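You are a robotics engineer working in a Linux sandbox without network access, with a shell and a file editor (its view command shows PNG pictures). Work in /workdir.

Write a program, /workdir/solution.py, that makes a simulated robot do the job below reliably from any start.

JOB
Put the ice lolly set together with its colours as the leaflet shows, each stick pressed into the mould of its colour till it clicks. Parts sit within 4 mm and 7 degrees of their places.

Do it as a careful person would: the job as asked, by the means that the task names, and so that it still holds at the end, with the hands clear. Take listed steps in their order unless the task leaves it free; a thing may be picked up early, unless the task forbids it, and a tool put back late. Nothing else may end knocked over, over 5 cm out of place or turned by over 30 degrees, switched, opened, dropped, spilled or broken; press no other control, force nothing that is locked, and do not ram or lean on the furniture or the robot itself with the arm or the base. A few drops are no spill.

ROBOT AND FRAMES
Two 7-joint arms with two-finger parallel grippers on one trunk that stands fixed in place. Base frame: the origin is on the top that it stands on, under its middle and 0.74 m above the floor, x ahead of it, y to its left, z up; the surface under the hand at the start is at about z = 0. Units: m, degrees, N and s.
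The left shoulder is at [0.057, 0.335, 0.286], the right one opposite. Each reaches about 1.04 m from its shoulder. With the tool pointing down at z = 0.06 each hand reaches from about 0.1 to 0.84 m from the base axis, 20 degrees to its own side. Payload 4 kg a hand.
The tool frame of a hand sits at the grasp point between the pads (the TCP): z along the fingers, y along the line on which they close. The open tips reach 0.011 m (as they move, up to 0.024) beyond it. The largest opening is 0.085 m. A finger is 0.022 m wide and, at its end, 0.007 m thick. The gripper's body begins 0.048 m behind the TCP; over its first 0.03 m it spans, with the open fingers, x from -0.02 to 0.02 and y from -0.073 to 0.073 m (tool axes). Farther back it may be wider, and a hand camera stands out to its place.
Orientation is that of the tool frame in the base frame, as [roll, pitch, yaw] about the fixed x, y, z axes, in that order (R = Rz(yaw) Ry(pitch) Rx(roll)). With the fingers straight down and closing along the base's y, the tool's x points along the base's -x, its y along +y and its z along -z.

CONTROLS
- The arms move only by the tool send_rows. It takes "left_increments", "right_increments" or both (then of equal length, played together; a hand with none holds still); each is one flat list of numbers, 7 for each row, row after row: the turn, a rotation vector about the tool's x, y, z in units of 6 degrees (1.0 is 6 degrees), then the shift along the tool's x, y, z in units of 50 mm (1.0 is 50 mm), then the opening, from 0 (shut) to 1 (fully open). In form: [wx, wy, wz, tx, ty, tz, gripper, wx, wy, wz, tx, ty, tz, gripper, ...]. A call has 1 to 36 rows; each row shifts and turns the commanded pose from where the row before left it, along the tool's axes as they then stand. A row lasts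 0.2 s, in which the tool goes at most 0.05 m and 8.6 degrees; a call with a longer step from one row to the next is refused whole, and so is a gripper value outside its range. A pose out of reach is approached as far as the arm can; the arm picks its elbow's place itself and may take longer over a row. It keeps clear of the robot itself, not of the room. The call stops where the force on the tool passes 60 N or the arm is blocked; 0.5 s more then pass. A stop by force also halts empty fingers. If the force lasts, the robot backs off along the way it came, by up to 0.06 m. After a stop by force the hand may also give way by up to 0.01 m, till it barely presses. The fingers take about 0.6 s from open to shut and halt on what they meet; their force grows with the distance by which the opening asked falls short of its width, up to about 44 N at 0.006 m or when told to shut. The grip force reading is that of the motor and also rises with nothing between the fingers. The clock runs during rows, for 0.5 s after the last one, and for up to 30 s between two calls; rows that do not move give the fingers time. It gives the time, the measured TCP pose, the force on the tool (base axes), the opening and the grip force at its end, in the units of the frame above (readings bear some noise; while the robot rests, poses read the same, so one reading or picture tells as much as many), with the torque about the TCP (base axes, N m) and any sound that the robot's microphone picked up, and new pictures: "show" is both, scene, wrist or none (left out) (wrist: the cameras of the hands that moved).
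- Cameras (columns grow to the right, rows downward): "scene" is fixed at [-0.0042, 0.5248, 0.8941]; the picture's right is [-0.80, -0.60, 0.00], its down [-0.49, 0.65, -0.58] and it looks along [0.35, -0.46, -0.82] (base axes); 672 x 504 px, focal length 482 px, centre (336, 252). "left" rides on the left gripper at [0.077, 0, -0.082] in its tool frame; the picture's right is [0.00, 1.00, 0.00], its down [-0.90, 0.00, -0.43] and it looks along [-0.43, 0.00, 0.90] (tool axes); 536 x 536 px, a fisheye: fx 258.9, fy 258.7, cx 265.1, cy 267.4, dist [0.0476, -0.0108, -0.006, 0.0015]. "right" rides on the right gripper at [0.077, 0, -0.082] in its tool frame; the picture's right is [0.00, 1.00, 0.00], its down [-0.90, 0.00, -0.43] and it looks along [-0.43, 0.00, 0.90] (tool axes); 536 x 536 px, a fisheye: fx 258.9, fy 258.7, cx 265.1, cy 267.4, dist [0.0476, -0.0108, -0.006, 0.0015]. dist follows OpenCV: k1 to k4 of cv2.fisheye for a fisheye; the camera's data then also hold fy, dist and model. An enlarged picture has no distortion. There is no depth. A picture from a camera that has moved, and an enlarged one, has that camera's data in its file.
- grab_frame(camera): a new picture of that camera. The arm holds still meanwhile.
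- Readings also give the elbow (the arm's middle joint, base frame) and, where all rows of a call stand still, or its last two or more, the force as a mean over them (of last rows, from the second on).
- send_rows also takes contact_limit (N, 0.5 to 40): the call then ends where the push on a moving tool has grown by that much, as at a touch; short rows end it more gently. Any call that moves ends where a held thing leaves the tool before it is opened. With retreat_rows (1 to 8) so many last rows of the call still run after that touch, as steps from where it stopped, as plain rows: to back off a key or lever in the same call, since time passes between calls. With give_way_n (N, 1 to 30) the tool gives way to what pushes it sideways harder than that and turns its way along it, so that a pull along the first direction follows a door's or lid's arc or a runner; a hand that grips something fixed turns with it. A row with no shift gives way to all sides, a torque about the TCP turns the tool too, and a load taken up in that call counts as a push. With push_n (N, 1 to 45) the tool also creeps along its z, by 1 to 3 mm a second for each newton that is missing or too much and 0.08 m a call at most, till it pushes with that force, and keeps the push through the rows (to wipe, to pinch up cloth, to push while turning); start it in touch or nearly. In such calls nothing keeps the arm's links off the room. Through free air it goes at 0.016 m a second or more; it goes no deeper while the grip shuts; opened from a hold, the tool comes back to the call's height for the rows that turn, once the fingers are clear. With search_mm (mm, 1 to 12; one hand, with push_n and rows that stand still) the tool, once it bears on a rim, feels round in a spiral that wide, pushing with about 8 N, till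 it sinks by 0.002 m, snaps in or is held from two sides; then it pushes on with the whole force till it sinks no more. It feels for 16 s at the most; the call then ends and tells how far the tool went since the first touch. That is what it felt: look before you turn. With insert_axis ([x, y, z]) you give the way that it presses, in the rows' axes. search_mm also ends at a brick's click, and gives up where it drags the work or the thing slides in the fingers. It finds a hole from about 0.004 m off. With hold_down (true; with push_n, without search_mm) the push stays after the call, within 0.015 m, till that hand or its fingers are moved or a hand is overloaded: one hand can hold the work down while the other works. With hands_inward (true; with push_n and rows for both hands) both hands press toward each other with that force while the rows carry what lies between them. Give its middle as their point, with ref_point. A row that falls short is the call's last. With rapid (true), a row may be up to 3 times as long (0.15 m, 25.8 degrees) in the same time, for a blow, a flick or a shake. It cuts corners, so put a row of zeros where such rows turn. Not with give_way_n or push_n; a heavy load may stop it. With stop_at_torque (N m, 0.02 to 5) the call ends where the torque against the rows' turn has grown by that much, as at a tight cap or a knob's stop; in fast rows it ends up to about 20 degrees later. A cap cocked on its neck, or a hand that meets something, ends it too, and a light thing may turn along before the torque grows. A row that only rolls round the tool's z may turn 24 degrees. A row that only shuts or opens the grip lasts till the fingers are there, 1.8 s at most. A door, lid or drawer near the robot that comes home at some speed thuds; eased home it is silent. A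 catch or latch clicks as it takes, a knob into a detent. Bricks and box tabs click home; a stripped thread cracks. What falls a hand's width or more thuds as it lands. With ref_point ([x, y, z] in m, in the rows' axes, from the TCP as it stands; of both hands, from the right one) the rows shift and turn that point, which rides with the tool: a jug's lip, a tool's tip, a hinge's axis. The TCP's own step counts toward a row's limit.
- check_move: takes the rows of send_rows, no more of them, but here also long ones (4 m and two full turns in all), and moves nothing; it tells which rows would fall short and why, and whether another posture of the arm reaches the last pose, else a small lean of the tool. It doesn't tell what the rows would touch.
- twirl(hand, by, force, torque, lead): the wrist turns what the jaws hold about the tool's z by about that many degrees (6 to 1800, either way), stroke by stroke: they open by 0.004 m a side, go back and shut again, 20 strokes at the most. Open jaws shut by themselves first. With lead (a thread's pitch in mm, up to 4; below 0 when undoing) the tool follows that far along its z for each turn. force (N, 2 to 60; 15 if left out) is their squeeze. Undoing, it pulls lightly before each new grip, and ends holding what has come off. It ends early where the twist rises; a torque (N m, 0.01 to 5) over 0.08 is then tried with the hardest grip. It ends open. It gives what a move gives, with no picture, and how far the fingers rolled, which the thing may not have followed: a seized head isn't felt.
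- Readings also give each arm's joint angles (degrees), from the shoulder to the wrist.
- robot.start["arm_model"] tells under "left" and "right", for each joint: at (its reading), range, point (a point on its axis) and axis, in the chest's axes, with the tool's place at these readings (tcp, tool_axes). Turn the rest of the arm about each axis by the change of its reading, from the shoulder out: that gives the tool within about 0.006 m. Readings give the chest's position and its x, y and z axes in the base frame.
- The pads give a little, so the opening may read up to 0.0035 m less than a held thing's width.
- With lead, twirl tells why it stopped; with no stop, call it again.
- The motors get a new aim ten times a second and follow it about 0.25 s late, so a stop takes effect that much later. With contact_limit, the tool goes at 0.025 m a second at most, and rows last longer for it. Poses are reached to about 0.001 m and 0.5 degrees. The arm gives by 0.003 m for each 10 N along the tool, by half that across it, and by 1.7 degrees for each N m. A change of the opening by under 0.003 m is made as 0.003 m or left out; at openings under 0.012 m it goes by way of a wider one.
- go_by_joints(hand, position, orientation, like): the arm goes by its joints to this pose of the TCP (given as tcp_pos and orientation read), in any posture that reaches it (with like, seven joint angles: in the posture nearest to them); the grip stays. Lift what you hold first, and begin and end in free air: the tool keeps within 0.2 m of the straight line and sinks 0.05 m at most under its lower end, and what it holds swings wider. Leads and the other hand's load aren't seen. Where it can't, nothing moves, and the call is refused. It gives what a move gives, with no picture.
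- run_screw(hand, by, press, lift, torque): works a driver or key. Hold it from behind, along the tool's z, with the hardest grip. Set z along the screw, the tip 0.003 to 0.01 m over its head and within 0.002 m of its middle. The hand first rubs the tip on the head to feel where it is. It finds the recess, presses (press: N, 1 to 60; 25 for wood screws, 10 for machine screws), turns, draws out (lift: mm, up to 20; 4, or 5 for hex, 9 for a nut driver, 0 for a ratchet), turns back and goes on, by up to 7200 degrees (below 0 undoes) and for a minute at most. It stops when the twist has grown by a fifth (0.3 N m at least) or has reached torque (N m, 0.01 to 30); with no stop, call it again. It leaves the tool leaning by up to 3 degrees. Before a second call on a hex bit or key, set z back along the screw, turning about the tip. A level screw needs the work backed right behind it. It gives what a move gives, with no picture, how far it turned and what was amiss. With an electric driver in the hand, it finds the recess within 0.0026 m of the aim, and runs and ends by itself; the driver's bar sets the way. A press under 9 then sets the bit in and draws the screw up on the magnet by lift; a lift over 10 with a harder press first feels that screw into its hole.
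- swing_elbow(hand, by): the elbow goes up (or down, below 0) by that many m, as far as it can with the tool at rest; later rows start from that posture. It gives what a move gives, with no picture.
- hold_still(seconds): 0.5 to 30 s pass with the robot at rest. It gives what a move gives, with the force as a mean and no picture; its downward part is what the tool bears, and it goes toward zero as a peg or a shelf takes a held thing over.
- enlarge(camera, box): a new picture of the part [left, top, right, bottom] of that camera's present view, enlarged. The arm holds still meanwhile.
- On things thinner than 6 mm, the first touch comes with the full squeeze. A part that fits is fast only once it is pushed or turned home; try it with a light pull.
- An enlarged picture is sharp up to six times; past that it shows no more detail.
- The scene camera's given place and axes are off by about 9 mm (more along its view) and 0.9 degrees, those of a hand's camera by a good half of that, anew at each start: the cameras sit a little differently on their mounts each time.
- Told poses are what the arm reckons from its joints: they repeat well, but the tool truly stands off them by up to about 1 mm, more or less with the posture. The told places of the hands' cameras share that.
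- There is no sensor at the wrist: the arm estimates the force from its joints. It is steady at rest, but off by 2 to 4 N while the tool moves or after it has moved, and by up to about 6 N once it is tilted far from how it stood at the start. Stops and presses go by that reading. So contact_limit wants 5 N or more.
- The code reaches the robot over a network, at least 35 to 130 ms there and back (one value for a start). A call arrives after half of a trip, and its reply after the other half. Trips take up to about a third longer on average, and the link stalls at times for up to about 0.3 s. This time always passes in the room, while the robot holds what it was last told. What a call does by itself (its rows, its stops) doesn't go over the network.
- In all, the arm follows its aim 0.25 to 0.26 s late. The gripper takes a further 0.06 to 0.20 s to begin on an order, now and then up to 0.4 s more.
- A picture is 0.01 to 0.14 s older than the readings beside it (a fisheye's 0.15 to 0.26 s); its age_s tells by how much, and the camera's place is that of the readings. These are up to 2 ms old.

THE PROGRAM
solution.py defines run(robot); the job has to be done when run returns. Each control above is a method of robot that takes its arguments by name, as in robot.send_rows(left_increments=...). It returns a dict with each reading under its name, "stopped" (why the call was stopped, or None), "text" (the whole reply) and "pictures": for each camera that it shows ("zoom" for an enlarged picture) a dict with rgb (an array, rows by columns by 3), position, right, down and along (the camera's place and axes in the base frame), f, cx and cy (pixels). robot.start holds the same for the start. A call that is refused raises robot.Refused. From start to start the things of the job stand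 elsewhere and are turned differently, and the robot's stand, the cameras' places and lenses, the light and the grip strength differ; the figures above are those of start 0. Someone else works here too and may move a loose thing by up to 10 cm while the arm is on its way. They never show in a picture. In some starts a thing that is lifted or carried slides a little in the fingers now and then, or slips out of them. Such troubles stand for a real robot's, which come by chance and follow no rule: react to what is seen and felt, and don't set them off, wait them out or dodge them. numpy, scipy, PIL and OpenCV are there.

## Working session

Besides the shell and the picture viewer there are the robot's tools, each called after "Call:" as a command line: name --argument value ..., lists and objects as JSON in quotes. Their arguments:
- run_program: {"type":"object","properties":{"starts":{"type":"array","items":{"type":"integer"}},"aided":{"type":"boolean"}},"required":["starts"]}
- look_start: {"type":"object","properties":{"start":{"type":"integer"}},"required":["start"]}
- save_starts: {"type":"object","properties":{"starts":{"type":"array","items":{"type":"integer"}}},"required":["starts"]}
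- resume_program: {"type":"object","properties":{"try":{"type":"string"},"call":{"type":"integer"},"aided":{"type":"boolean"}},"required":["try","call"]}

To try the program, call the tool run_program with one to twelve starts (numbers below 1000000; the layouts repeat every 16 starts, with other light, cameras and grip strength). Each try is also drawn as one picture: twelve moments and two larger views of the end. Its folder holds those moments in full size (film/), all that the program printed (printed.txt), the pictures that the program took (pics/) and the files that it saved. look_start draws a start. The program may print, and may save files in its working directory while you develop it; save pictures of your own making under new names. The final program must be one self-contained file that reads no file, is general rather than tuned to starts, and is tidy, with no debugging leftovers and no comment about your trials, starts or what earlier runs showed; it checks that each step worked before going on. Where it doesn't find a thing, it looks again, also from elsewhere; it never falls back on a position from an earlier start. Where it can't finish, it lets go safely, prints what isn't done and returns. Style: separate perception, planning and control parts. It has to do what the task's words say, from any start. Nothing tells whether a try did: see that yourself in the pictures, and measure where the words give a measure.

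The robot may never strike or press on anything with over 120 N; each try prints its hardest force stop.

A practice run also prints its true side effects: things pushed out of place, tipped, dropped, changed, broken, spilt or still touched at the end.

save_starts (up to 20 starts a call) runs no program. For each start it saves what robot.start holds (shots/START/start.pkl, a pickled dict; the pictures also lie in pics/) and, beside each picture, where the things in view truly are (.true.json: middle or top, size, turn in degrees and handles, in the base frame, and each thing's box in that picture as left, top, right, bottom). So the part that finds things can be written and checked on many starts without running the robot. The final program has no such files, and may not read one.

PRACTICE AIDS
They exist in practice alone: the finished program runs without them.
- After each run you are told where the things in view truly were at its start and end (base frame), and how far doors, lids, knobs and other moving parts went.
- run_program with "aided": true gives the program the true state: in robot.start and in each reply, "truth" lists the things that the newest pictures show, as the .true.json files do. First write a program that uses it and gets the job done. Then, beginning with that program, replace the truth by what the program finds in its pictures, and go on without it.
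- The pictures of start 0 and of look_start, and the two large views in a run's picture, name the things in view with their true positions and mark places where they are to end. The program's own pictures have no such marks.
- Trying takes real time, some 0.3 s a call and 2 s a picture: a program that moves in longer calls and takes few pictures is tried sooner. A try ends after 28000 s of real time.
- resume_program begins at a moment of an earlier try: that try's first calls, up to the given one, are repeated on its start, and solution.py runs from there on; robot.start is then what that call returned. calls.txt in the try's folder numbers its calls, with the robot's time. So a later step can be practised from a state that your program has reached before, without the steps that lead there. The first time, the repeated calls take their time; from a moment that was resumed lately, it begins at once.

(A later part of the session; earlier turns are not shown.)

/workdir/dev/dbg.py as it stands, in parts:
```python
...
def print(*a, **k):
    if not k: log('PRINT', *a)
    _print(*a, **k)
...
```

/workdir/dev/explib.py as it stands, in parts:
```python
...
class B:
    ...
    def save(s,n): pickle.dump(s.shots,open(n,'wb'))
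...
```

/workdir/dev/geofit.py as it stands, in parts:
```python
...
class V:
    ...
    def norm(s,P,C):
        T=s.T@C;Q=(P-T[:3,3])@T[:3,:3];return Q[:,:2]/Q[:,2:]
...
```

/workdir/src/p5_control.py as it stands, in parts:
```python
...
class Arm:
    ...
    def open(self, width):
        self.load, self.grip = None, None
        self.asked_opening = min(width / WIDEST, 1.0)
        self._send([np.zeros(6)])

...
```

```bash
cd /workdir && python - <<'E'
import glob,os
from PIL import Image, ImageDraw
tiles=[]
for r in ('033_start82','033_start90'):
    fs=sorted(glob.glob(f'runs/{r}/pics/*.png'),key=lambda f:int(os.path.basename(f).split('_')[0]))
    print(r,len(fs),[os.path.basename(f) for f in fs[-10:]])
    for f in fs[-6:]:
        im=Image.open(f).convert('RGB').resize((420,420));ImageDraw.Draw(im).text((4,4),r[-2:]+' '+os.path.basename(f),fill='yellow');tiles.append(im)
W=Image.new('RGB',(420*4,420*3))
for i,t in enumerate(tiles): W.paste(t,(420*(i%4),420*(i//4)))
W.save('/tmp/ends.png')
E
```

```text
033_start82 207 ['696_zoom.png', '703_right.png', '704_zoom.png', '709_right.png', '710_zoom.png', '722_right.png', '723_zoom.png', '726_right.png', '728_right.png', '730_right.png']
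033_start90 216 ['741_zoom.png', '748_left.png', '749_zoom.png', '754_left.png', '755_zoom.png', '766_left.png', '767_zoom.png', '771_left.png', '774_left.png', '777_left.png']
```

View /tmp/ends.png

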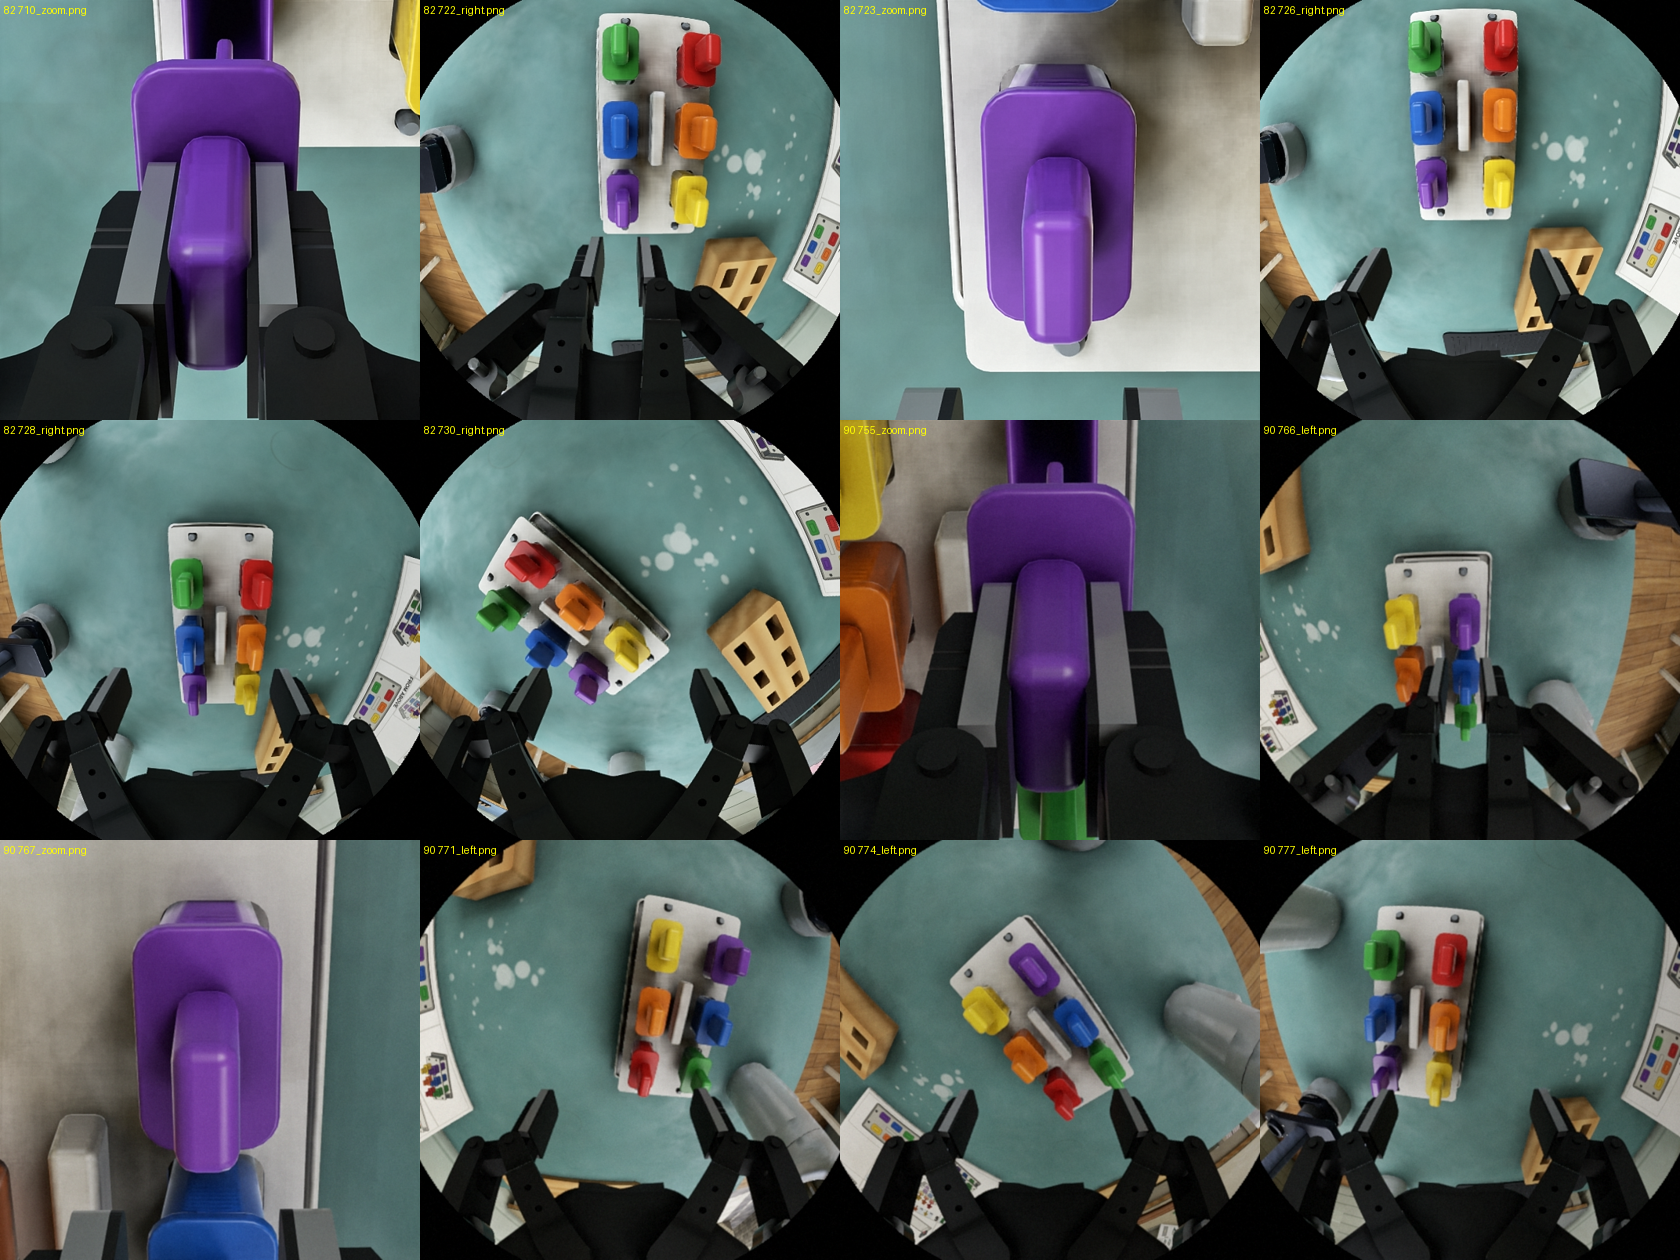

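```bash
cd /workdir && grep -n -E "SLOT|END_X|END_AT|PITCH" solution.py | head -12; cat > /tmp/meas.py <<'E'
import numpy as np
D={
78:"249 122 8 -8|138 137 33 -7;361 107 33 172|249 122 65 172|311 79 45 -8;245 88 45 -8;178 98 45 -8;319 146 45 -8;255 155 45 172;187 163 45 172|311 80 75 172;245 89 75 -8;178 98 75 172;319 146 75 172;255 155 75 172;187 163 75 172",
82:"311 20 8 -90|312 -92 33 91|311 21 65 -90|344 87 45 91;344 22 45 -89;346 -47 46 90;277 87 45 91;277 19 45 -90;280 -45 45 90|344 87 75 90;344 22 75 90;346 -45 76 -89;277 87 75 90;277 19 75 90;280 -45 75 -89",
83:"319 91 8 -85|308 203 33 95;330 -20 33 96|319 91 65 96|345 160 45 -85;352 95 45 95;359 29 45 -85;280 153 45 -84;286 88 45 -85;292 23 45 -85|345 160 75 96;352 95 75 96;359 29 75 95;280 153 75 95;286 88 75 95;292 23 75 -84",
85:"299 196 8 6|188 185 33 -174;411 208 33 6|300 196 65 -174|369 170 45 -174;304 162 45 6;239 157 45 6;364 235 45 -174;298 228 45 6;230 222 45 6|369 170 75 -174;304 163 75 -174;239 157 75 -174;364 235 75 6;298 228 75 -174;230 222 75 6",
86:"399 -55 8 91|397 57 33 91;402 -167 33 -89|400 -54 65 -89|431 13 45 91;433 -53 45 91;434 -119 45 91;367 10 45 91;367 -55 45 -89;370 -120 45 91|431 13 75 92;433 -53 75 91;434 -119 75 91;367 10 75 93;367 -55 75 93;370 -120 75 91",
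87:"252 238 8 -1|364 237 33 -1;140 241 33 179|253 239 65 179|317 204 45 -1;252 206 45 179;185 208 45 179;320 271 45 -1;253 272 45 -2;188 273 45 178|317 204 75 179;252 206 75 179;185 208 75 179;320 271 75 178;253 272 75 179;188 273 75 178",
88:"278 -230 8 -176|390 -224 33 -176;167 -238 33 -176|278 -231 65 4|346 -261 45 -176;279 -264 45 -176;213 -269 45 4;340 -193 45 4;275 -199 45 4;209 -202 45 4|346 -261 75 4;279 -264 75 4;213 -269 75 4;340 -193 75 4;275 -199 75 3;209 -202 75 4",
89:"274 106 8 -95|284 218 33 85;265 -6 33 85|275 106 65 -95|314 168 45 85;306 102 45 -95;301 38 45 85;247 174 45 -95;241 110 45 -95;236 42 45 85|314 168 75 83;307 102 75 85;301 38 75 84;247 174 75 84;241 110 75 -96;236 42 75 -96",
90:"228 180 8 -98|244 291 33 82|229 180 65 82|270 242 45 -98;262 175 45 82;252 110 45 82;206 251 45 -98;197 186 45 83;188 119 45 82|270 242 75 82;262 175 75 82;252 110 75 82;206 251 75 -98;197 186 75 -98;188 119 75 83",
91:"220 25 8 3|109 19 33 -177;332 31 33 -177|220 24 65 3|289 -4 45 -177;222 -8 45 -178;155 -11 45 3;285 62 45 3;219 58 45 -177;152 53 45 -177|289 -4 75 4;222 -8 75 3;155 -11 76 3;285 62 75 -177;219 58 75 3;152 53 75 3",
92:"363 -109 8 128|295 -20 33 -52;432 -196 33 -52|364 -107 65 -52|349 -35 45 -52;389 -87 45 -52;430 -139 45 128;297 -75 45 128;337 -129 45 -52;379 -180 45 128|349 -35 75 -51;389 -87 75 128;430 -139 75 128;297 -75 75 128;338 -129 75 127;379 -180 75 128",
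93:"283 59 8 -87|278 171 33 92;289 -53 33 92|283 60 65 -88|313 128 45 -87;315 60 45 -88;318 -4 45 -88;248 124 45 -87;250 59 45 -87;253 -6 45 -88|313 128 75 -87;315 60 75 92;318 -4 75 93;248 124 75 -88;250 59 75 -87;253 -6 75 -88"}
slots=np.array([(-66,33),(0,33),(66,33),(-66,-33),(0,-33),(66,-33)],float)
for s,t in D.items():
    b,e,r,m,k=[np.array([[float(x) for x in p.split()] for p in g.split(';')]) for g in t.split('|')]
    best=None
    for flip in (0,180):
        a=np.radians(b[0,3]+flip);R=np.array([[np.cos(a),-np.sin(a)],[np.sin(a),np.cos(a)]])
        loc=lambda p:(p[:,:2]-b[0,:2])@R
        errs=[np.hypot(np.linalg.norm(np.abs(loc(e))-(112,0),axis=1),e[:,2]-33),np.hypot(np.linalg.norm(loc(r),axis=1),r[:,2]-65),
              np.hypot(np.linalg.norm(loc(m)-slots,axis=1),m[:,2]-45),np.hypot(np.linalg.norm(loc(k)-slots,axis=1),k[:,2]-75)]
        w=[x.max() for x in errs]
        if best is None or max(w)<max(best): best=w
    ang=max(abs((p[3]-b[0,3]+90)%180-90) for g in (e,r,m,k) for p in g)
    print(s,'worst mm: ends %.1f rack %.1f moulds %.1f sticks %.1f'%tuple(best),' worst turn',ang)
E
python /tmp/meas.py
```

```text
252:END_X, PEG_Y, FLOOR_Z, END_HEIGHT, RACK_Z = 0.112, 0.03, 0.005, 0.045, 0.0507
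256:             + box((END_X - .0116, END_X + .0116), (-.0486, .0486), (0, .015)))
259:    + [bevelled(.0232, .0972, .001, FLOOR_Z, .015, x) for x in (-END_X, END_X)], (0, 0, .005), .008,
261:    rims=[ring(.0172, .0912, .0003, .015, x) for x in (-END_X, END_X)])
999:        for end, x in zip(self.ends, (-END_X, END_X)):
78 worst mm: ends 1.2 rack 0.0 moulds 1.7 sticks 1.5  worst turn 1.0
82 worst mm: ends 1.0 rack 1.0 moulds 2.4 sticks 2.4  worst turn 1.0
83 worst mm: ends 1.4 rack 0.0 moulds 1.6 sticks 1.6  worst turn 1.0
85 worst mm: ends 0.8 rack 1.0 moulds 2.9 sticks 2.9  worst turn 0.0
86 worst mm: ends 1.0 rack 1.4 moulds 3.2 sticks 3.2  worst turn 2.0
87 worst mm: ends 1.0 rack 1.4 moulds 1.9 sticks 1.9  worst turn 1.0
88 worst mm: ends 1.8 rack 1.0 moulds 2.7 sticks 2.7  worst turn 1.0
89 worst mm: ends 0.9 rack 1.0 moulds 1.6 sticks 1.6  worst turn 2.0
90 worst mm: ends 0.4 rack 1.0 moulds 2.2 sticks 2.2  worst turn 1.0
91 worst mm: ends 0.9 rack 1.0 moulds 1.5 sticks 1.5  worst turn 1.0
92 worst mm: ends 1.3 rack 2.2 moulds 2.4 sticks 2.4  worst turn 1.0
93 worst mm: ends 0.9 rack 1.0 moulds 2.7 sticks 2.7  worst turn 1.0
```

```bash
cd /workdir && sed -n 1,480p solution.py
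```

```text
"""Puts the ice lolly set together as its leaflet shows.

Perception fits models of the parts to the hand cameras' pictures, planning picks hands, grips
and paths that clear everything that was seen, control drives the arms, and the job ties them
together: it looks before each grip and each fitting, and checks each step before the next.
Lengths are in metres, angles in degrees, poses are 4 x 4 matrices in the base frame.
"""
import contextlib
import copy
import functools
import itertools
import math
from collections import Counter, namedtuple

import cv2
import numpy as np
from scipy.ndimage import binary_erosion, minimum_filter1d
from scipy.sparse.csgraph import dijkstra
from scipy.spatial import Delaunay
from scipy.spatial.transform import Rotation

# ======================================================================================
# Geometry
# ======================================================================================


def moved(x=0.0, y=0.0, z=0.0):
    pose = np.eye(4)
    pose[:3, 3] = x, y, z
    return pose


def turned(axis, degrees):
    pose = np.eye(4)
    i, j = {'x': (1, 2), 'y': (2, 0), 'z': (0, 1)}[axis]
    cos, sin = math.cos(math.radians(degrees)), math.sin(math.radians(degrees))
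    pose[i, i], pose[i, j], pose[j, i], pose[j, j] = cos, -sin, sin, cos
    return pose


def twist(step):
    """The pose of a shift (first three numbers) and a rotation vector in radians (last three)."""
    pose = moved(*step[:3])
    pose[:3, :3] = cv2.Rodrigues(np.array(step[3:], float))[0]
    return pose


def framed(position, z_axis, y_axis):
    """The pose at a position with the given z axis, and its y axis nearest to the given one."""
    z_axis = unit(np.array(z_axis, float))
    y_axis = unit(y_axis - z_axis * np.dot(y_axis, z_axis))
    pose = moved(*position)
    pose[:3, :3] = np.column_stack([np.cross(y_axis, z_axis), y_axis, z_axis])
    return pose


def inverse(pose):
    return np.linalg.inv(pose)


def apply(pose, points):
    return np.asarray(points) @ pose[:3, :3].T + pose[:3, 3]


def length(vectors):
    return np.sqrt(np.einsum('...i,...i', vectors, vectors))


def unit(vectors):
    return vectors / np.maximum(length(vectors), 1e-12)[..., None]


def wrapped(degrees):
    return (degrees + 180.0) % 360.0 - 180.0


def heading(pose):
    return math.degrees(math.atan2(pose[1, 0], pose[0, 0]))


def levelled(pose):
    """The nearest pose that stands upright on the table."""
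    return moved(*pose[:2, 3]) @ turned('z', heading(pose))


def nearest_twin(pose, other):
    """The pose of a symmetric part, or the same half a turn round, whichever is nearer to another."""
    return pose if pose[:3, 0] @ other[:3, 0] >= 0 else pose @ HALF_TURN


def rotation_vector(pose):
    return Rotation.from_matrix(pose[:3, :3]).as_rotvec()


def difference(first, second):
    """The distance and the angle between two poses."""
    step = inverse(first) @ second
    return length(step[:3, 3]), math.degrees(length(rotation_vector(step)))


def angle_between(first, second):
    return np.degrees(np.arccos(np.clip((unit(first) * unit(second)).sum(-1), -1.0, 1.0)))


UP = np.array([0.0, 0.0, 1.0])
HALF_TURN = turned('z', 180)
POINTING_DOWN = turned('y', 180)
CORNERS = np.array(list(itertools.product((-1.0, 1.0), repeat=3)))


class Boxes:
    """A set of oriented boxes."""

    def __init__(self, poses=(), halves=()):
        self.poses = np.reshape(poses, (-1, 4, 4))
        self.halves = np.reshape(halves, (-1, 3))

    def __add__(self, other):
        return Boxes(np.concatenate([self.poses, other.poses]),
                     np.concatenate([self.halves, other.halves]))

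    def placed(self, pose):
        return Boxes(pose @ self.poses, self.halves)

    def corners(self):
        return [apply(pose, CORNERS * half) for pose, half in zip(self.poses, self.halves)]

    def local(self, points):
        """Each point in the axes of each box."""
        axes = self.poses[:, :3, :3]
        turned_points = points @ axes.transpose(1, 0, 2).reshape(3, -1)
        return (turned_points.reshape(*points.shape[:-1], len(axes), 3)
                - np.einsum('kj,kji->ki', self.poses[:, :3, 3], axes))

    def distances(self, points):
        """The distance of each point to each box."""
        return length(np.maximum(np.abs(self.local(points)) - self.halves, 0.0))

    def lowest(self, poses):
        """The height of the lowest corner, with the boxes carried to each of the poses."""
        rows = np.einsum('mj,nji->mni', poses[:, 2], self.poses)
        return (rows[..., 3] - (np.abs(rows[..., :3]) * self.halves).sum(-1)).min(1)

    def clearance(self, poses, others, enough=0.03):
        """The least gap to the other boxes (at most `enough`), when carried to each pose."""
        gaps = np.full(len(poses), enough)
        if not len(others.poses):
            return gaps
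        carried = poses[:, None] @ self.poses
        rough = others.distances(carried[..., :3, 3]) - length(self.halves)[:, None]
        at, mine, theirs = np.nonzero(rough < enough)
        np.minimum.at(gaps, at, separation(carried[at, mine], self.halves[mine],
                                           others.poses[theirs], others.halves[theirs]))
        return gaps


def box(xs, ys, zs):
    """One box between the given bounds."""
    bounds = np.array([xs, ys, zs], float)
    return Boxes(moved(*bounds.mean(1)), np.abs(bounds[:, 1] - bounds[:, 0]) / 2)


def separation(poses_a, a, poses_b, b):
    """The gaps between pairs of boxes along their best separating axis; negative in overlap."""
    rot = np.einsum('pji,pjk->pik', poses_a[:, :3, :3], poses_b[:, :3, :3])
    way = np.einsum('pji,pj->pi', poses_a[:, :3, :3], poses_b[:, :3, 3] - poses_a[:, :3, 3])
    mag = np.abs(rot)
    faces_a = np.abs(way) - a - np.einsum('pik,pk->pi', mag, b)
    faces_b = np.abs(np.einsum('pik,pi->pk', rot, way)) - b - np.einsum('pik,pi->pk', mag, a)
    nxt, prv = [1, 2, 0], [2, 0, 1]
    edges = (np.abs(way[:, prv, None] * rot[:, nxt] - way[:, nxt, None] * rot[:, prv])
             - a[:, nxt, None] * mag[:, prv] - a[:, prv, None] * mag[:, nxt]
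             - b[:, None, nxt] * mag[:, :, prv] - b[:, None, prv] * mag[:, :, nxt])
    sine = np.sqrt(np.maximum(1.0 - rot ** 2, 1e-9))
    edges = np.where(sine > 0.05, edges / sine, -1.0).reshape(-1, 9)
    return np.concatenate([faces_a, faces_b, edges], axis=1).max(1)


# ======================================================================================
# Models of the parts and of the robot
# ======================================================================================

# Where a part can be pinched: the middle of the pads, the line on which they close, the width
# there, how far the finger tips may pass that middle, how much less it is liked, and by which
# angles the pads may stand askew.
Pinch = namedtuple('Pinch', 'point axis width depths penalty skews', defaults=[(0,)])
X_AXIS, Y_AXIS, Z_AXIS = np.eye(3)


def ring(size_x, size_y, radius, z, x=0.0, y=0.0):
    """The outline of a level rounded rectangle, anticlockwise."""
    angles = np.radians(np.add.outer([0, 90, 180, 270], [0, 30, 60, 90]))
    sides = np.array([[1, 1], [-1, 1], [-1, -1], [1, -1]])
    centres = sides * [size_x / 2 - radius, size_y / 2 - radius] + [x, y]
    flat = centres[:, None] + radius * np.stack([np.cos(angles), np.sin(angles)], axis=-1)
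    return np.column_stack([flat.reshape(-1, 2), np.full(16, z)])


def slab(size_x, size_y, radius, bottom, top, x=0.0, y=0.0):
    return np.vstack([ring(size_x, size_y, radius, z, x, y) for z in (bottom, top)])


def bevelled(size_x, size_y, radius, bottom, top, x=0.0, bevel=.0005):
    """A slab with its upper and lower edges taken off."""
    return np.vstack([slab(size_x, size_y, radius, bottom + bevel, top - bevel, x),
                      slab(size_x - 2 * bevel, size_y - 2 * bevel, radius - bevel, bottom, top, x)])


def bounding(hulls):
    return sum((box(*np.column_stack([hull.min(0), hull.max(0)])) for hull in hulls), Boxes())


def grating(size_x, size_y, top, hole_x, hole_y, radius, pitch_x, pitch_y):
    """The boxes of a plate with two rows of three holes, and the rims of those holes."""
    xs, ys = (-pitch_x, 0, pitch_x), (-pitch_y, pitch_y)

    def bars(size, hole, middles):
        return np.reshape([-size / 2, *np.add.outer(middles, (-hole / 2, hole / 2)).ravel(), size / 2], (-1, 2))

    boxes = ([box(bar, (-size_y / 2, size_y / 2), (0, top)) for bar in bars(size_x, hole_x, xs)]
             + [box((-size_x / 2, size_x / 2), bar, (0, top)) for bar in bars(size_y, hole_y, ys)])
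    return sum(boxes, Boxes()), [ring(hole_x, hole_y, radius, top, x, y) for x in xs for y in ys]


class Kind:
    """The shape of a part: convex hulls, the rims of its openings, and how it can lie."""

    def __init__(self, name, hulls, core, cell, *, boxes=None, rims=(), rim_depth=0.0, creases=(),
                 lips=(), rests=(np.eye(4),), pinches=(), backing=Boxes()):
        self.name, self.hulls, self.rims, self.pinches = name, hulls, rims, pinches
        self.core, self.cell, self.rim_depth, self.creases = np.array(core), cell, rim_depth, creases
        self.lips, self.small = lips, cell < .005
        self.solid = boxes or bounding(hulls)
        self.boxes = self.solid + backing
        self.points = np.vstack(hulls)
        self.radius = length(self.points - self.core).max()
        self.flip = moved(z=self.points[:, 2].min() + self.points[:, 2].max()) @ turned('x', 180)
        leans = [turned(axis, angle) for axis in 'xy' for angle in (40, 140) if self.small]
        self.attitudes = [moved(z=-apply(turn, self.points)[:, 2].min()) @ turn for turn in (*rests, *leans)]
        self.rests = self.attitudes[:len(rests)]

    def at_rest(self, pose):
        """The way of lying on the table that a pose is close to, or None."""
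        for rest in (rest @ twin for rest in self.rests for twin in (np.eye(4), HALF_TURN)):
            lying = turned('z', heading(pose @ inverse(rest))) @ rest
            offset = apply(pose, self.core) - apply(lying, self.core)
            if angle_between(pose[2, :3], rest[2, :3]) < 7 and abs(offset[2]) < .0045:
                return moved(*offset[:2]) @ lying
        return None


END_X, PEG_Y, FLOOR_Z, END_HEIGHT, RACK_Z = 0.112, 0.03, 0.005, 0.045, 0.0507
MOULD_X, MOULD_Y, MOULD_HEIGHT = 0.066, 0.033, 0.08

BASE_HALF = (box((-.131, .131), (.061, .064), (0, .01)) + box((.128, .131), (-.064, .064), (0, .01))
             + box((END_X - .0116, END_X + .0116), (-.0486, .0486), (0, .015)))
BASE = Kind(
    'base', [slab(.262, .128, .007, 0, .010)]
    + [bevelled(.0232, .0972, .001, FLOOR_Z, .015, x) for x in (-END_X, END_X)], (0, 0, .005), .008,
    boxes=box((-.131, .131), (-.064, .064), (0, FLOOR_Z)) + BASE_HALF + BASE_HALF.placed(HALF_TURN),
    rims=[ring(.0172, .0912, .0003, .015, x) for x in (-END_X, END_X)])

END = Kind(
    'end', [bevelled(.016, .09, .001, 0, END_HEIGHT)]
    + [np.vstack([slab(.008, .008, .004, END_HEIGHT, .053, 0, y),
                  ring(.0055, .0055, .00275, .056, 0, y)]) for y in (-PEG_Y, PEG_Y)],
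    (0, 0, .03), .004, rests=[np.eye(4), turned('y', 90), turned('x', 90)],
    creases=[ring(.0155, .0895, .001, END_HEIGHT - .0003)],
    pinches=[Pinch((0, 0, .033), X_AXIS, .016, [.011], 0)]
    + [Pinch((0, y, .033), X_AXIS, .016, [.011], 1.5) for y in (-.03, .03)]
    + [Pinch((0, y, .0225), Z_AXIS, END_HEIGHT, [.005], 1) for y in (-.011, .011)])

RACK_PLATE, RACK_WINDOWS = grating(.246, .112, .005, .045, .025, .006, MOULD_X, MOULD_Y)
RACK = Kind(
    'rack', [slab(.246, .112, .006, 0, .005), slab(.07, .012, .002, .005, .0265)], (0, 0, .004), .006,
    boxes=RACK_PLATE + box((-.035, .035), (-.006, .006), (0, .027)), rims=RACK_WINDOWS, rim_depth=.005,
    pinches=[Pinch((0, 0, .018), Y_AXIS, .012, [.010, .006], 0)])

MOULD = Kind(
    'mould', [np.vstack([ring(.028, .008, .001, 0), ring(.0352, .0152, .0045, .0015),
                         ring(.0385, .0185, .006, .005), ring(.046, .026, .007, MOULD_HEIGHT)])],
    (0, 0, .06), .004, rims=[ring(.042, .022, .005, MOULD_HEIGHT)], lips=[ring(.044, .024, .006, MOULD_HEIGHT)],
    creases=[ring(.0457, .0257, .007, MOULD_HEIGHT - .0002)],
    boxes=box((-.023, .023), (-.013, .013), (.04, .08)) + box((-.021, .021), (-.011, .011), (0, .04)),
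    rests=[np.eye(4), turned('x', 87), turned('y', 87), turned('x', 180)],
    pinches=[Pinch((0, 0, .069), Y_AXIS, .0255, [.008], 0),
             Pinch((0, 0, .069), X_AXIS, .0455, [.008], .5),
             Pinch((0, 0, .018), Y_AXIS, .021, [.008], 1),
             Pinch((0, 0, .018), X_AXIS, .041, [.007], 1)])

STICK = Kind(
    'stick', [np.vstack([slab(.026, .012, .0037, .004, .0335), ring(.022, .008, .002, .036)]),
              slab(.05, .03, .007, 0, .004), slab(.039, .019, .006, -.005, .001),
              slab(.011, .004, .001, -.056, 0)], (0, 0, .012), .004,
    rests=[turned('x', 106), turned('x', 77), turned('y', 110), turned('y', 71), np.eye(4),
           turned('x', 180)],
    pinches=[Pinch((0, 0, .020), Y_AXIS, .012, [.012], 0),
             Pinch((0, 0, .022), X_AXIS, .026, [.010], 2),
             Pinch((0, 0, -.036), X_AXIS, .011, [.009, .005], 0, (0, -14, 14, -24, 24)),
             Pinch((0, 0, -.048), X_AXIS, .011, [.009, .005], 1, (0, -14, 14, -24, 24)),
             Pinch((0, 0, -.036), Y_AXIS, .004, [.009, .005], 1),
             Pinch((0, 0, -.003), X_AXIS, .05, [.008], 3)]
    + [Pinch((x, 0, -.0005), Z_AXIS, .009, [.007, .003], 4, (0, -14, 14)) for x in (-.027, .027)])

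BLOCK_BODY, BLOCK_HOLES = grating(.212, .108, .062, .04, .02, .003, .072, .029)
BLOCK = Kind('draining block', [slab(.212, .108, .004, 0, .062)], (0, 0, .05), .008,
             boxes=BLOCK_BODY, rims=BLOCK_HOLES)

# The leaflet's frame: at the middle of its lower edge, x to the reader's right, y away from them.
# It is a tent card with its back to the wall.
LEAFLET_WIDTH, LEAFLET_LENGTH, LEAFLET_LEAN = 0.42, 0.30, turned('x', -29.5)
LEAFLET_FACE = box((-LEAFLET_WIDTH / 2, LEAFLET_WIDTH / 2), (0, .002), (0, LEAFLET_LENGTH))
LEAFLET = Kind(
    'leaflet', LEAFLET_FACE.placed(LEAFLET_LEAN).corners(), apply(LEAFLET_LEAN, (0, 0, .04)), .016,
    boxes=LEAFLET_FACE.placed(LEAFLET_LEAN),
    backing=box((-.2, .2), (0, .07), (0, LEAFLET_LENGTH)).placed(LEAFLET_LEAN)
    + box((-.2, .2), (.08, .17), (0, .14)) + box((-2, 2), (.21, 1), (0, 2)))
# Points on its lower part, and points round that part, where the table shows rather than the wall.
LEAFLET_PROBES = (
    apply(LEAFLET_LEAN, [(x, 0, up) for x in np.linspace(-.2, .2, 15) for up in (.015, .04, .08, .12)]),
    np.array([(x, y, 0) for x in np.linspace(-.21, .21, 15) for y in (-.012, -.028)]
             + [apply(LEAFLET_LEAN, (side * x, 0, up))
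                for side in (-1, 1) for x in (.222, .238, .255) for up in (.01, .025, .04, .06, .08)]))
# The middles of the six colour patches in its picture from above: back row first, from the left.
KEY_PATCHES = apply(LEAFLET_LEAN, [(x, 0, up) for up in (.0635, .028) for x in (.066, .1015, .137)])

# The arms' columns and the mast between them.
STAND = (box((.01, .11), (.28, .38), (0, .33)) + box((.01, .11), (-.38, -.28), (0, .33))
         + sum((box((-x, x), (-y, y), (0, .07)) for x, y in ((.05, .026), (.04, .04), (.026, .05))), Boxes())
         + box((-.12, .072), (-.028, .028), (.06, .097))
         + box((-.022, .022), (-.022, .022), (0, 1.2)).placed(moved(0, 0, .09) @ turned('y', -13)))
CAMERA_PLACE = np.array([0.077, 0.0, -0.082])
WIDEST = 0.085


def finger_reach(width):
    """How far the finger tips stand beyond the TCP at an opening."""
    return math.sqrt(.05715 ** 2 - (width / 2 - .0049) ** 2) - .0329


def gripper(width):
    """The hand with its cameras, in the tool frame."""
    tip, half = finger_reach(width), width / 2
    finger = (box((-.011, .011), (half, half + .007), (tip - .038, tip))
              + box((-.011, .011), (half + .005, half + .013), (tip - .038, tip - .006))
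              + box((-.016, .016), (half, half + .033), (tip - .058, tip - .038))
              + box((-.019, .019), (.01, .062 + .14 * width), (-.1, tip - .056)))
    return (finger + finger.placed(HALF_TURN) + box((-.02, .02), (-.042, .042), (-.1, -.048))
            + box((-.043, .043), (-.043, .043), (-.17, -.1))
            + box((.04, .1), (-.016, .016), (-.118, -.08))
            + box((-.056, -.03), (-.02, .02), (-.12, -.083))
            + box((0, .082), (-.046, .046), (-.168, -.14)))


class Thing:
    """A thing in the room. Its pose is None until it is found; its seat is relative to the base."""

    def __init__(self, kind, colour, name=None):
        self.kind, self.colour, self.name = kind, colour, name or f'{colour} {kind.name}'
        self.pose, self.lost = None, True
        self.seat, self.seated, self.has_been_seated = np.eye(4), False, False

    @property
    def core(self):
        return apply(self.pose, self.kind.core)

    @property
    def top(self):
        return 0.0 if self.pose is None else apply(self.pose, self.kind.points)[:, 2].max()

    def boxes(self):
        return Boxes() if self.pose is None else self.kind.boxes.placed(self.pose)


def boxes_of(things):
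    return sum((thing.boxes() for thing in things), Boxes())


class Trouble(Exception):
    """A step that did not work out."""


class Barred(Trouble):
    """An arm has no clear way to a stop."""


class Misfit(Trouble):
    """A part did not go into its seat as it was held."""


class Dropped(Trouble):
    """A part fell, and may have upset others."""


class Missing(Trouble):
    """A search for a thing was in vain."""


# ======================================================================================
# Perception
# ======================================================================================

COLOURS = ('red', 'orange', 'yellow', 'green', 'blue', 'purple')
LABELS = ('table', 'dull', 'dark', 'grey', 'shade', 'white', 'wood') + COLOURS
DARK = LABELS.index('dark')
TABLE_RGB = np.array([85.0, 115.0, 108.0])
# For each label: its hues and its least strength, once the picture is balanced on the table top.
HUES = {'dull': (150, 230, .04), 'table': (150, 230, .07), 'wood': (38, 85, .09), 'red': (-15, 38, .15),
        'orange': (38, 63, .30), 'yellow': (68, 115, .19), 'green': (115, 166, .16),
        'blue': (222, 280, .15), 'purple': (280, 345, .10)}
# What else a surface of each colour may look like, in shade or in glare; faint likeness may cover half of it.
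FAINT = 0.05
LOOKALIKES = {'white': {'shade': .5, 'grey': .5}, 'grey': {'white': FAINT, 'shade': FAINT, 'dull': .4},
              'wood': {'orange': .6, 'yellow': .3}, 'red': {'orange': .1},
              'orange': {'red': .3, 'wood': .2, 'yellow': .1}, 'yellow': {'orange': .2, 'wood': .3},
              'paper': {'white': 1.0, 'shade': .5, 'grey': .5, **dict.fromkeys(COLOURS, .3)}}
# The grey of the ends is a little cool, whereas white plastic in the shade looks a little warm.
WARMEST_GREY = 0.007
OTHER_THING = -0.4
FISHEYE_FOCUS = 260.0
TABLE_MIDDLE, TABLE_RADIUS = np.array([.4, 0, 0]), 0.8
# The heights on which a part may have come to rest: table, draining hole, board, rack, block or moulds.
IN_BLOCK_LEVEL = 0.006
ANY_LEVELS = (0.0, IN_BLOCK_LEVEL, .016, .03, .056, .08)


def balance(image):
    """The gains for red, green and blue that give the table top its usual colour."""
    hue, saturation, value = cv2.split(cv2.cvtColor(image / 255, cv2.COLOR_RGB2HSV))
    table = (hue > 130) & (hue < 205) & (saturation > .12) & (saturation < .55) & (value > .15)
    return np.float32(TABLE_RGB / np.median(image[table], axis=0) if table.sum() > 2000 else (1, 1, 1))


def chroma(image):
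    """The brightness of each pixel, how red it is against green, and how yellow against blue."""
    red, green, blue = cv2.split(image)
    total = np.maximum(red + green + blue, 0) + 15
    return total, (red - green) / total, ((red + green) / 2 - blue) / total


def labelled(image):
    """The label of each pixel of a balanced picture."""
    total, a, b = chroma(image)
    hue, strength = np.degrees(np.arctan2(b, a)), np.hypot(a, b)
    labels = np.where(total > 480, LABELS.index('white'), LABELS.index('shade')).astype(np.uint8)
    labels[(b < WARMEST_GREY) & (total < 540)] = LABELS.index('grey')
    for name, (first, last, least) in HUES.items():
        labels[((hue - first) % 360 < last - first) & (strength > least)] = LABELS.index(name)
    labels[(total < 75) | (total < 130) & (labels <= LABELS.index('shade'))] = DARK
    return labels


def likeness(colour):
    """How much each label speaks for a colour, from -1 to 1."""
    known = {'table': -1.0, 'dull': -1.0, 'dark': 0.0, **LOOKALIKES.get(colour, {}), colour: 1.0}
    return np.array([known.get(label, OTHER_THING) for label in LABELS], np.float32)


class Slack:
    """How far a camera truly is from its told place, in its own axes."""

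    def __init__(self, metres, degrees):
        self.spread = np.repeat([metres, math.radians(degrees)], 3)
        self.shift = np.zeros(6)


class View:
    """One picture, with its camera and with the robot's own parts that may be in the way."""

    def __init__(self, picture, mount, blockers, gains=None):
        self.told = framed(picture['position'], picture['along'], np.array(picture['down']))
        self.focus = np.array([picture['f'], picture.get('fy', picture['f'])])
        self.centre = np.array([picture['cx'], picture['cy']]) - 0.5
        self.distortion = picture.get('dist')
        self.mount, self.sway, self.blockers = mount, Slack(.001, .15), blockers
        self.image = cv2.GaussianBlur(picture['rgb'].astype(np.float32), (0, 0), 0.7)
        self.gains = balance(self.image) if gains is None else gains
        self.labels = labelled(self.image * self.gains)
        self.grain = math.sqrt(max(self.focus[0] / FISHEYE_FOCUS, 1.0))
        self.enlarged_for = None
```

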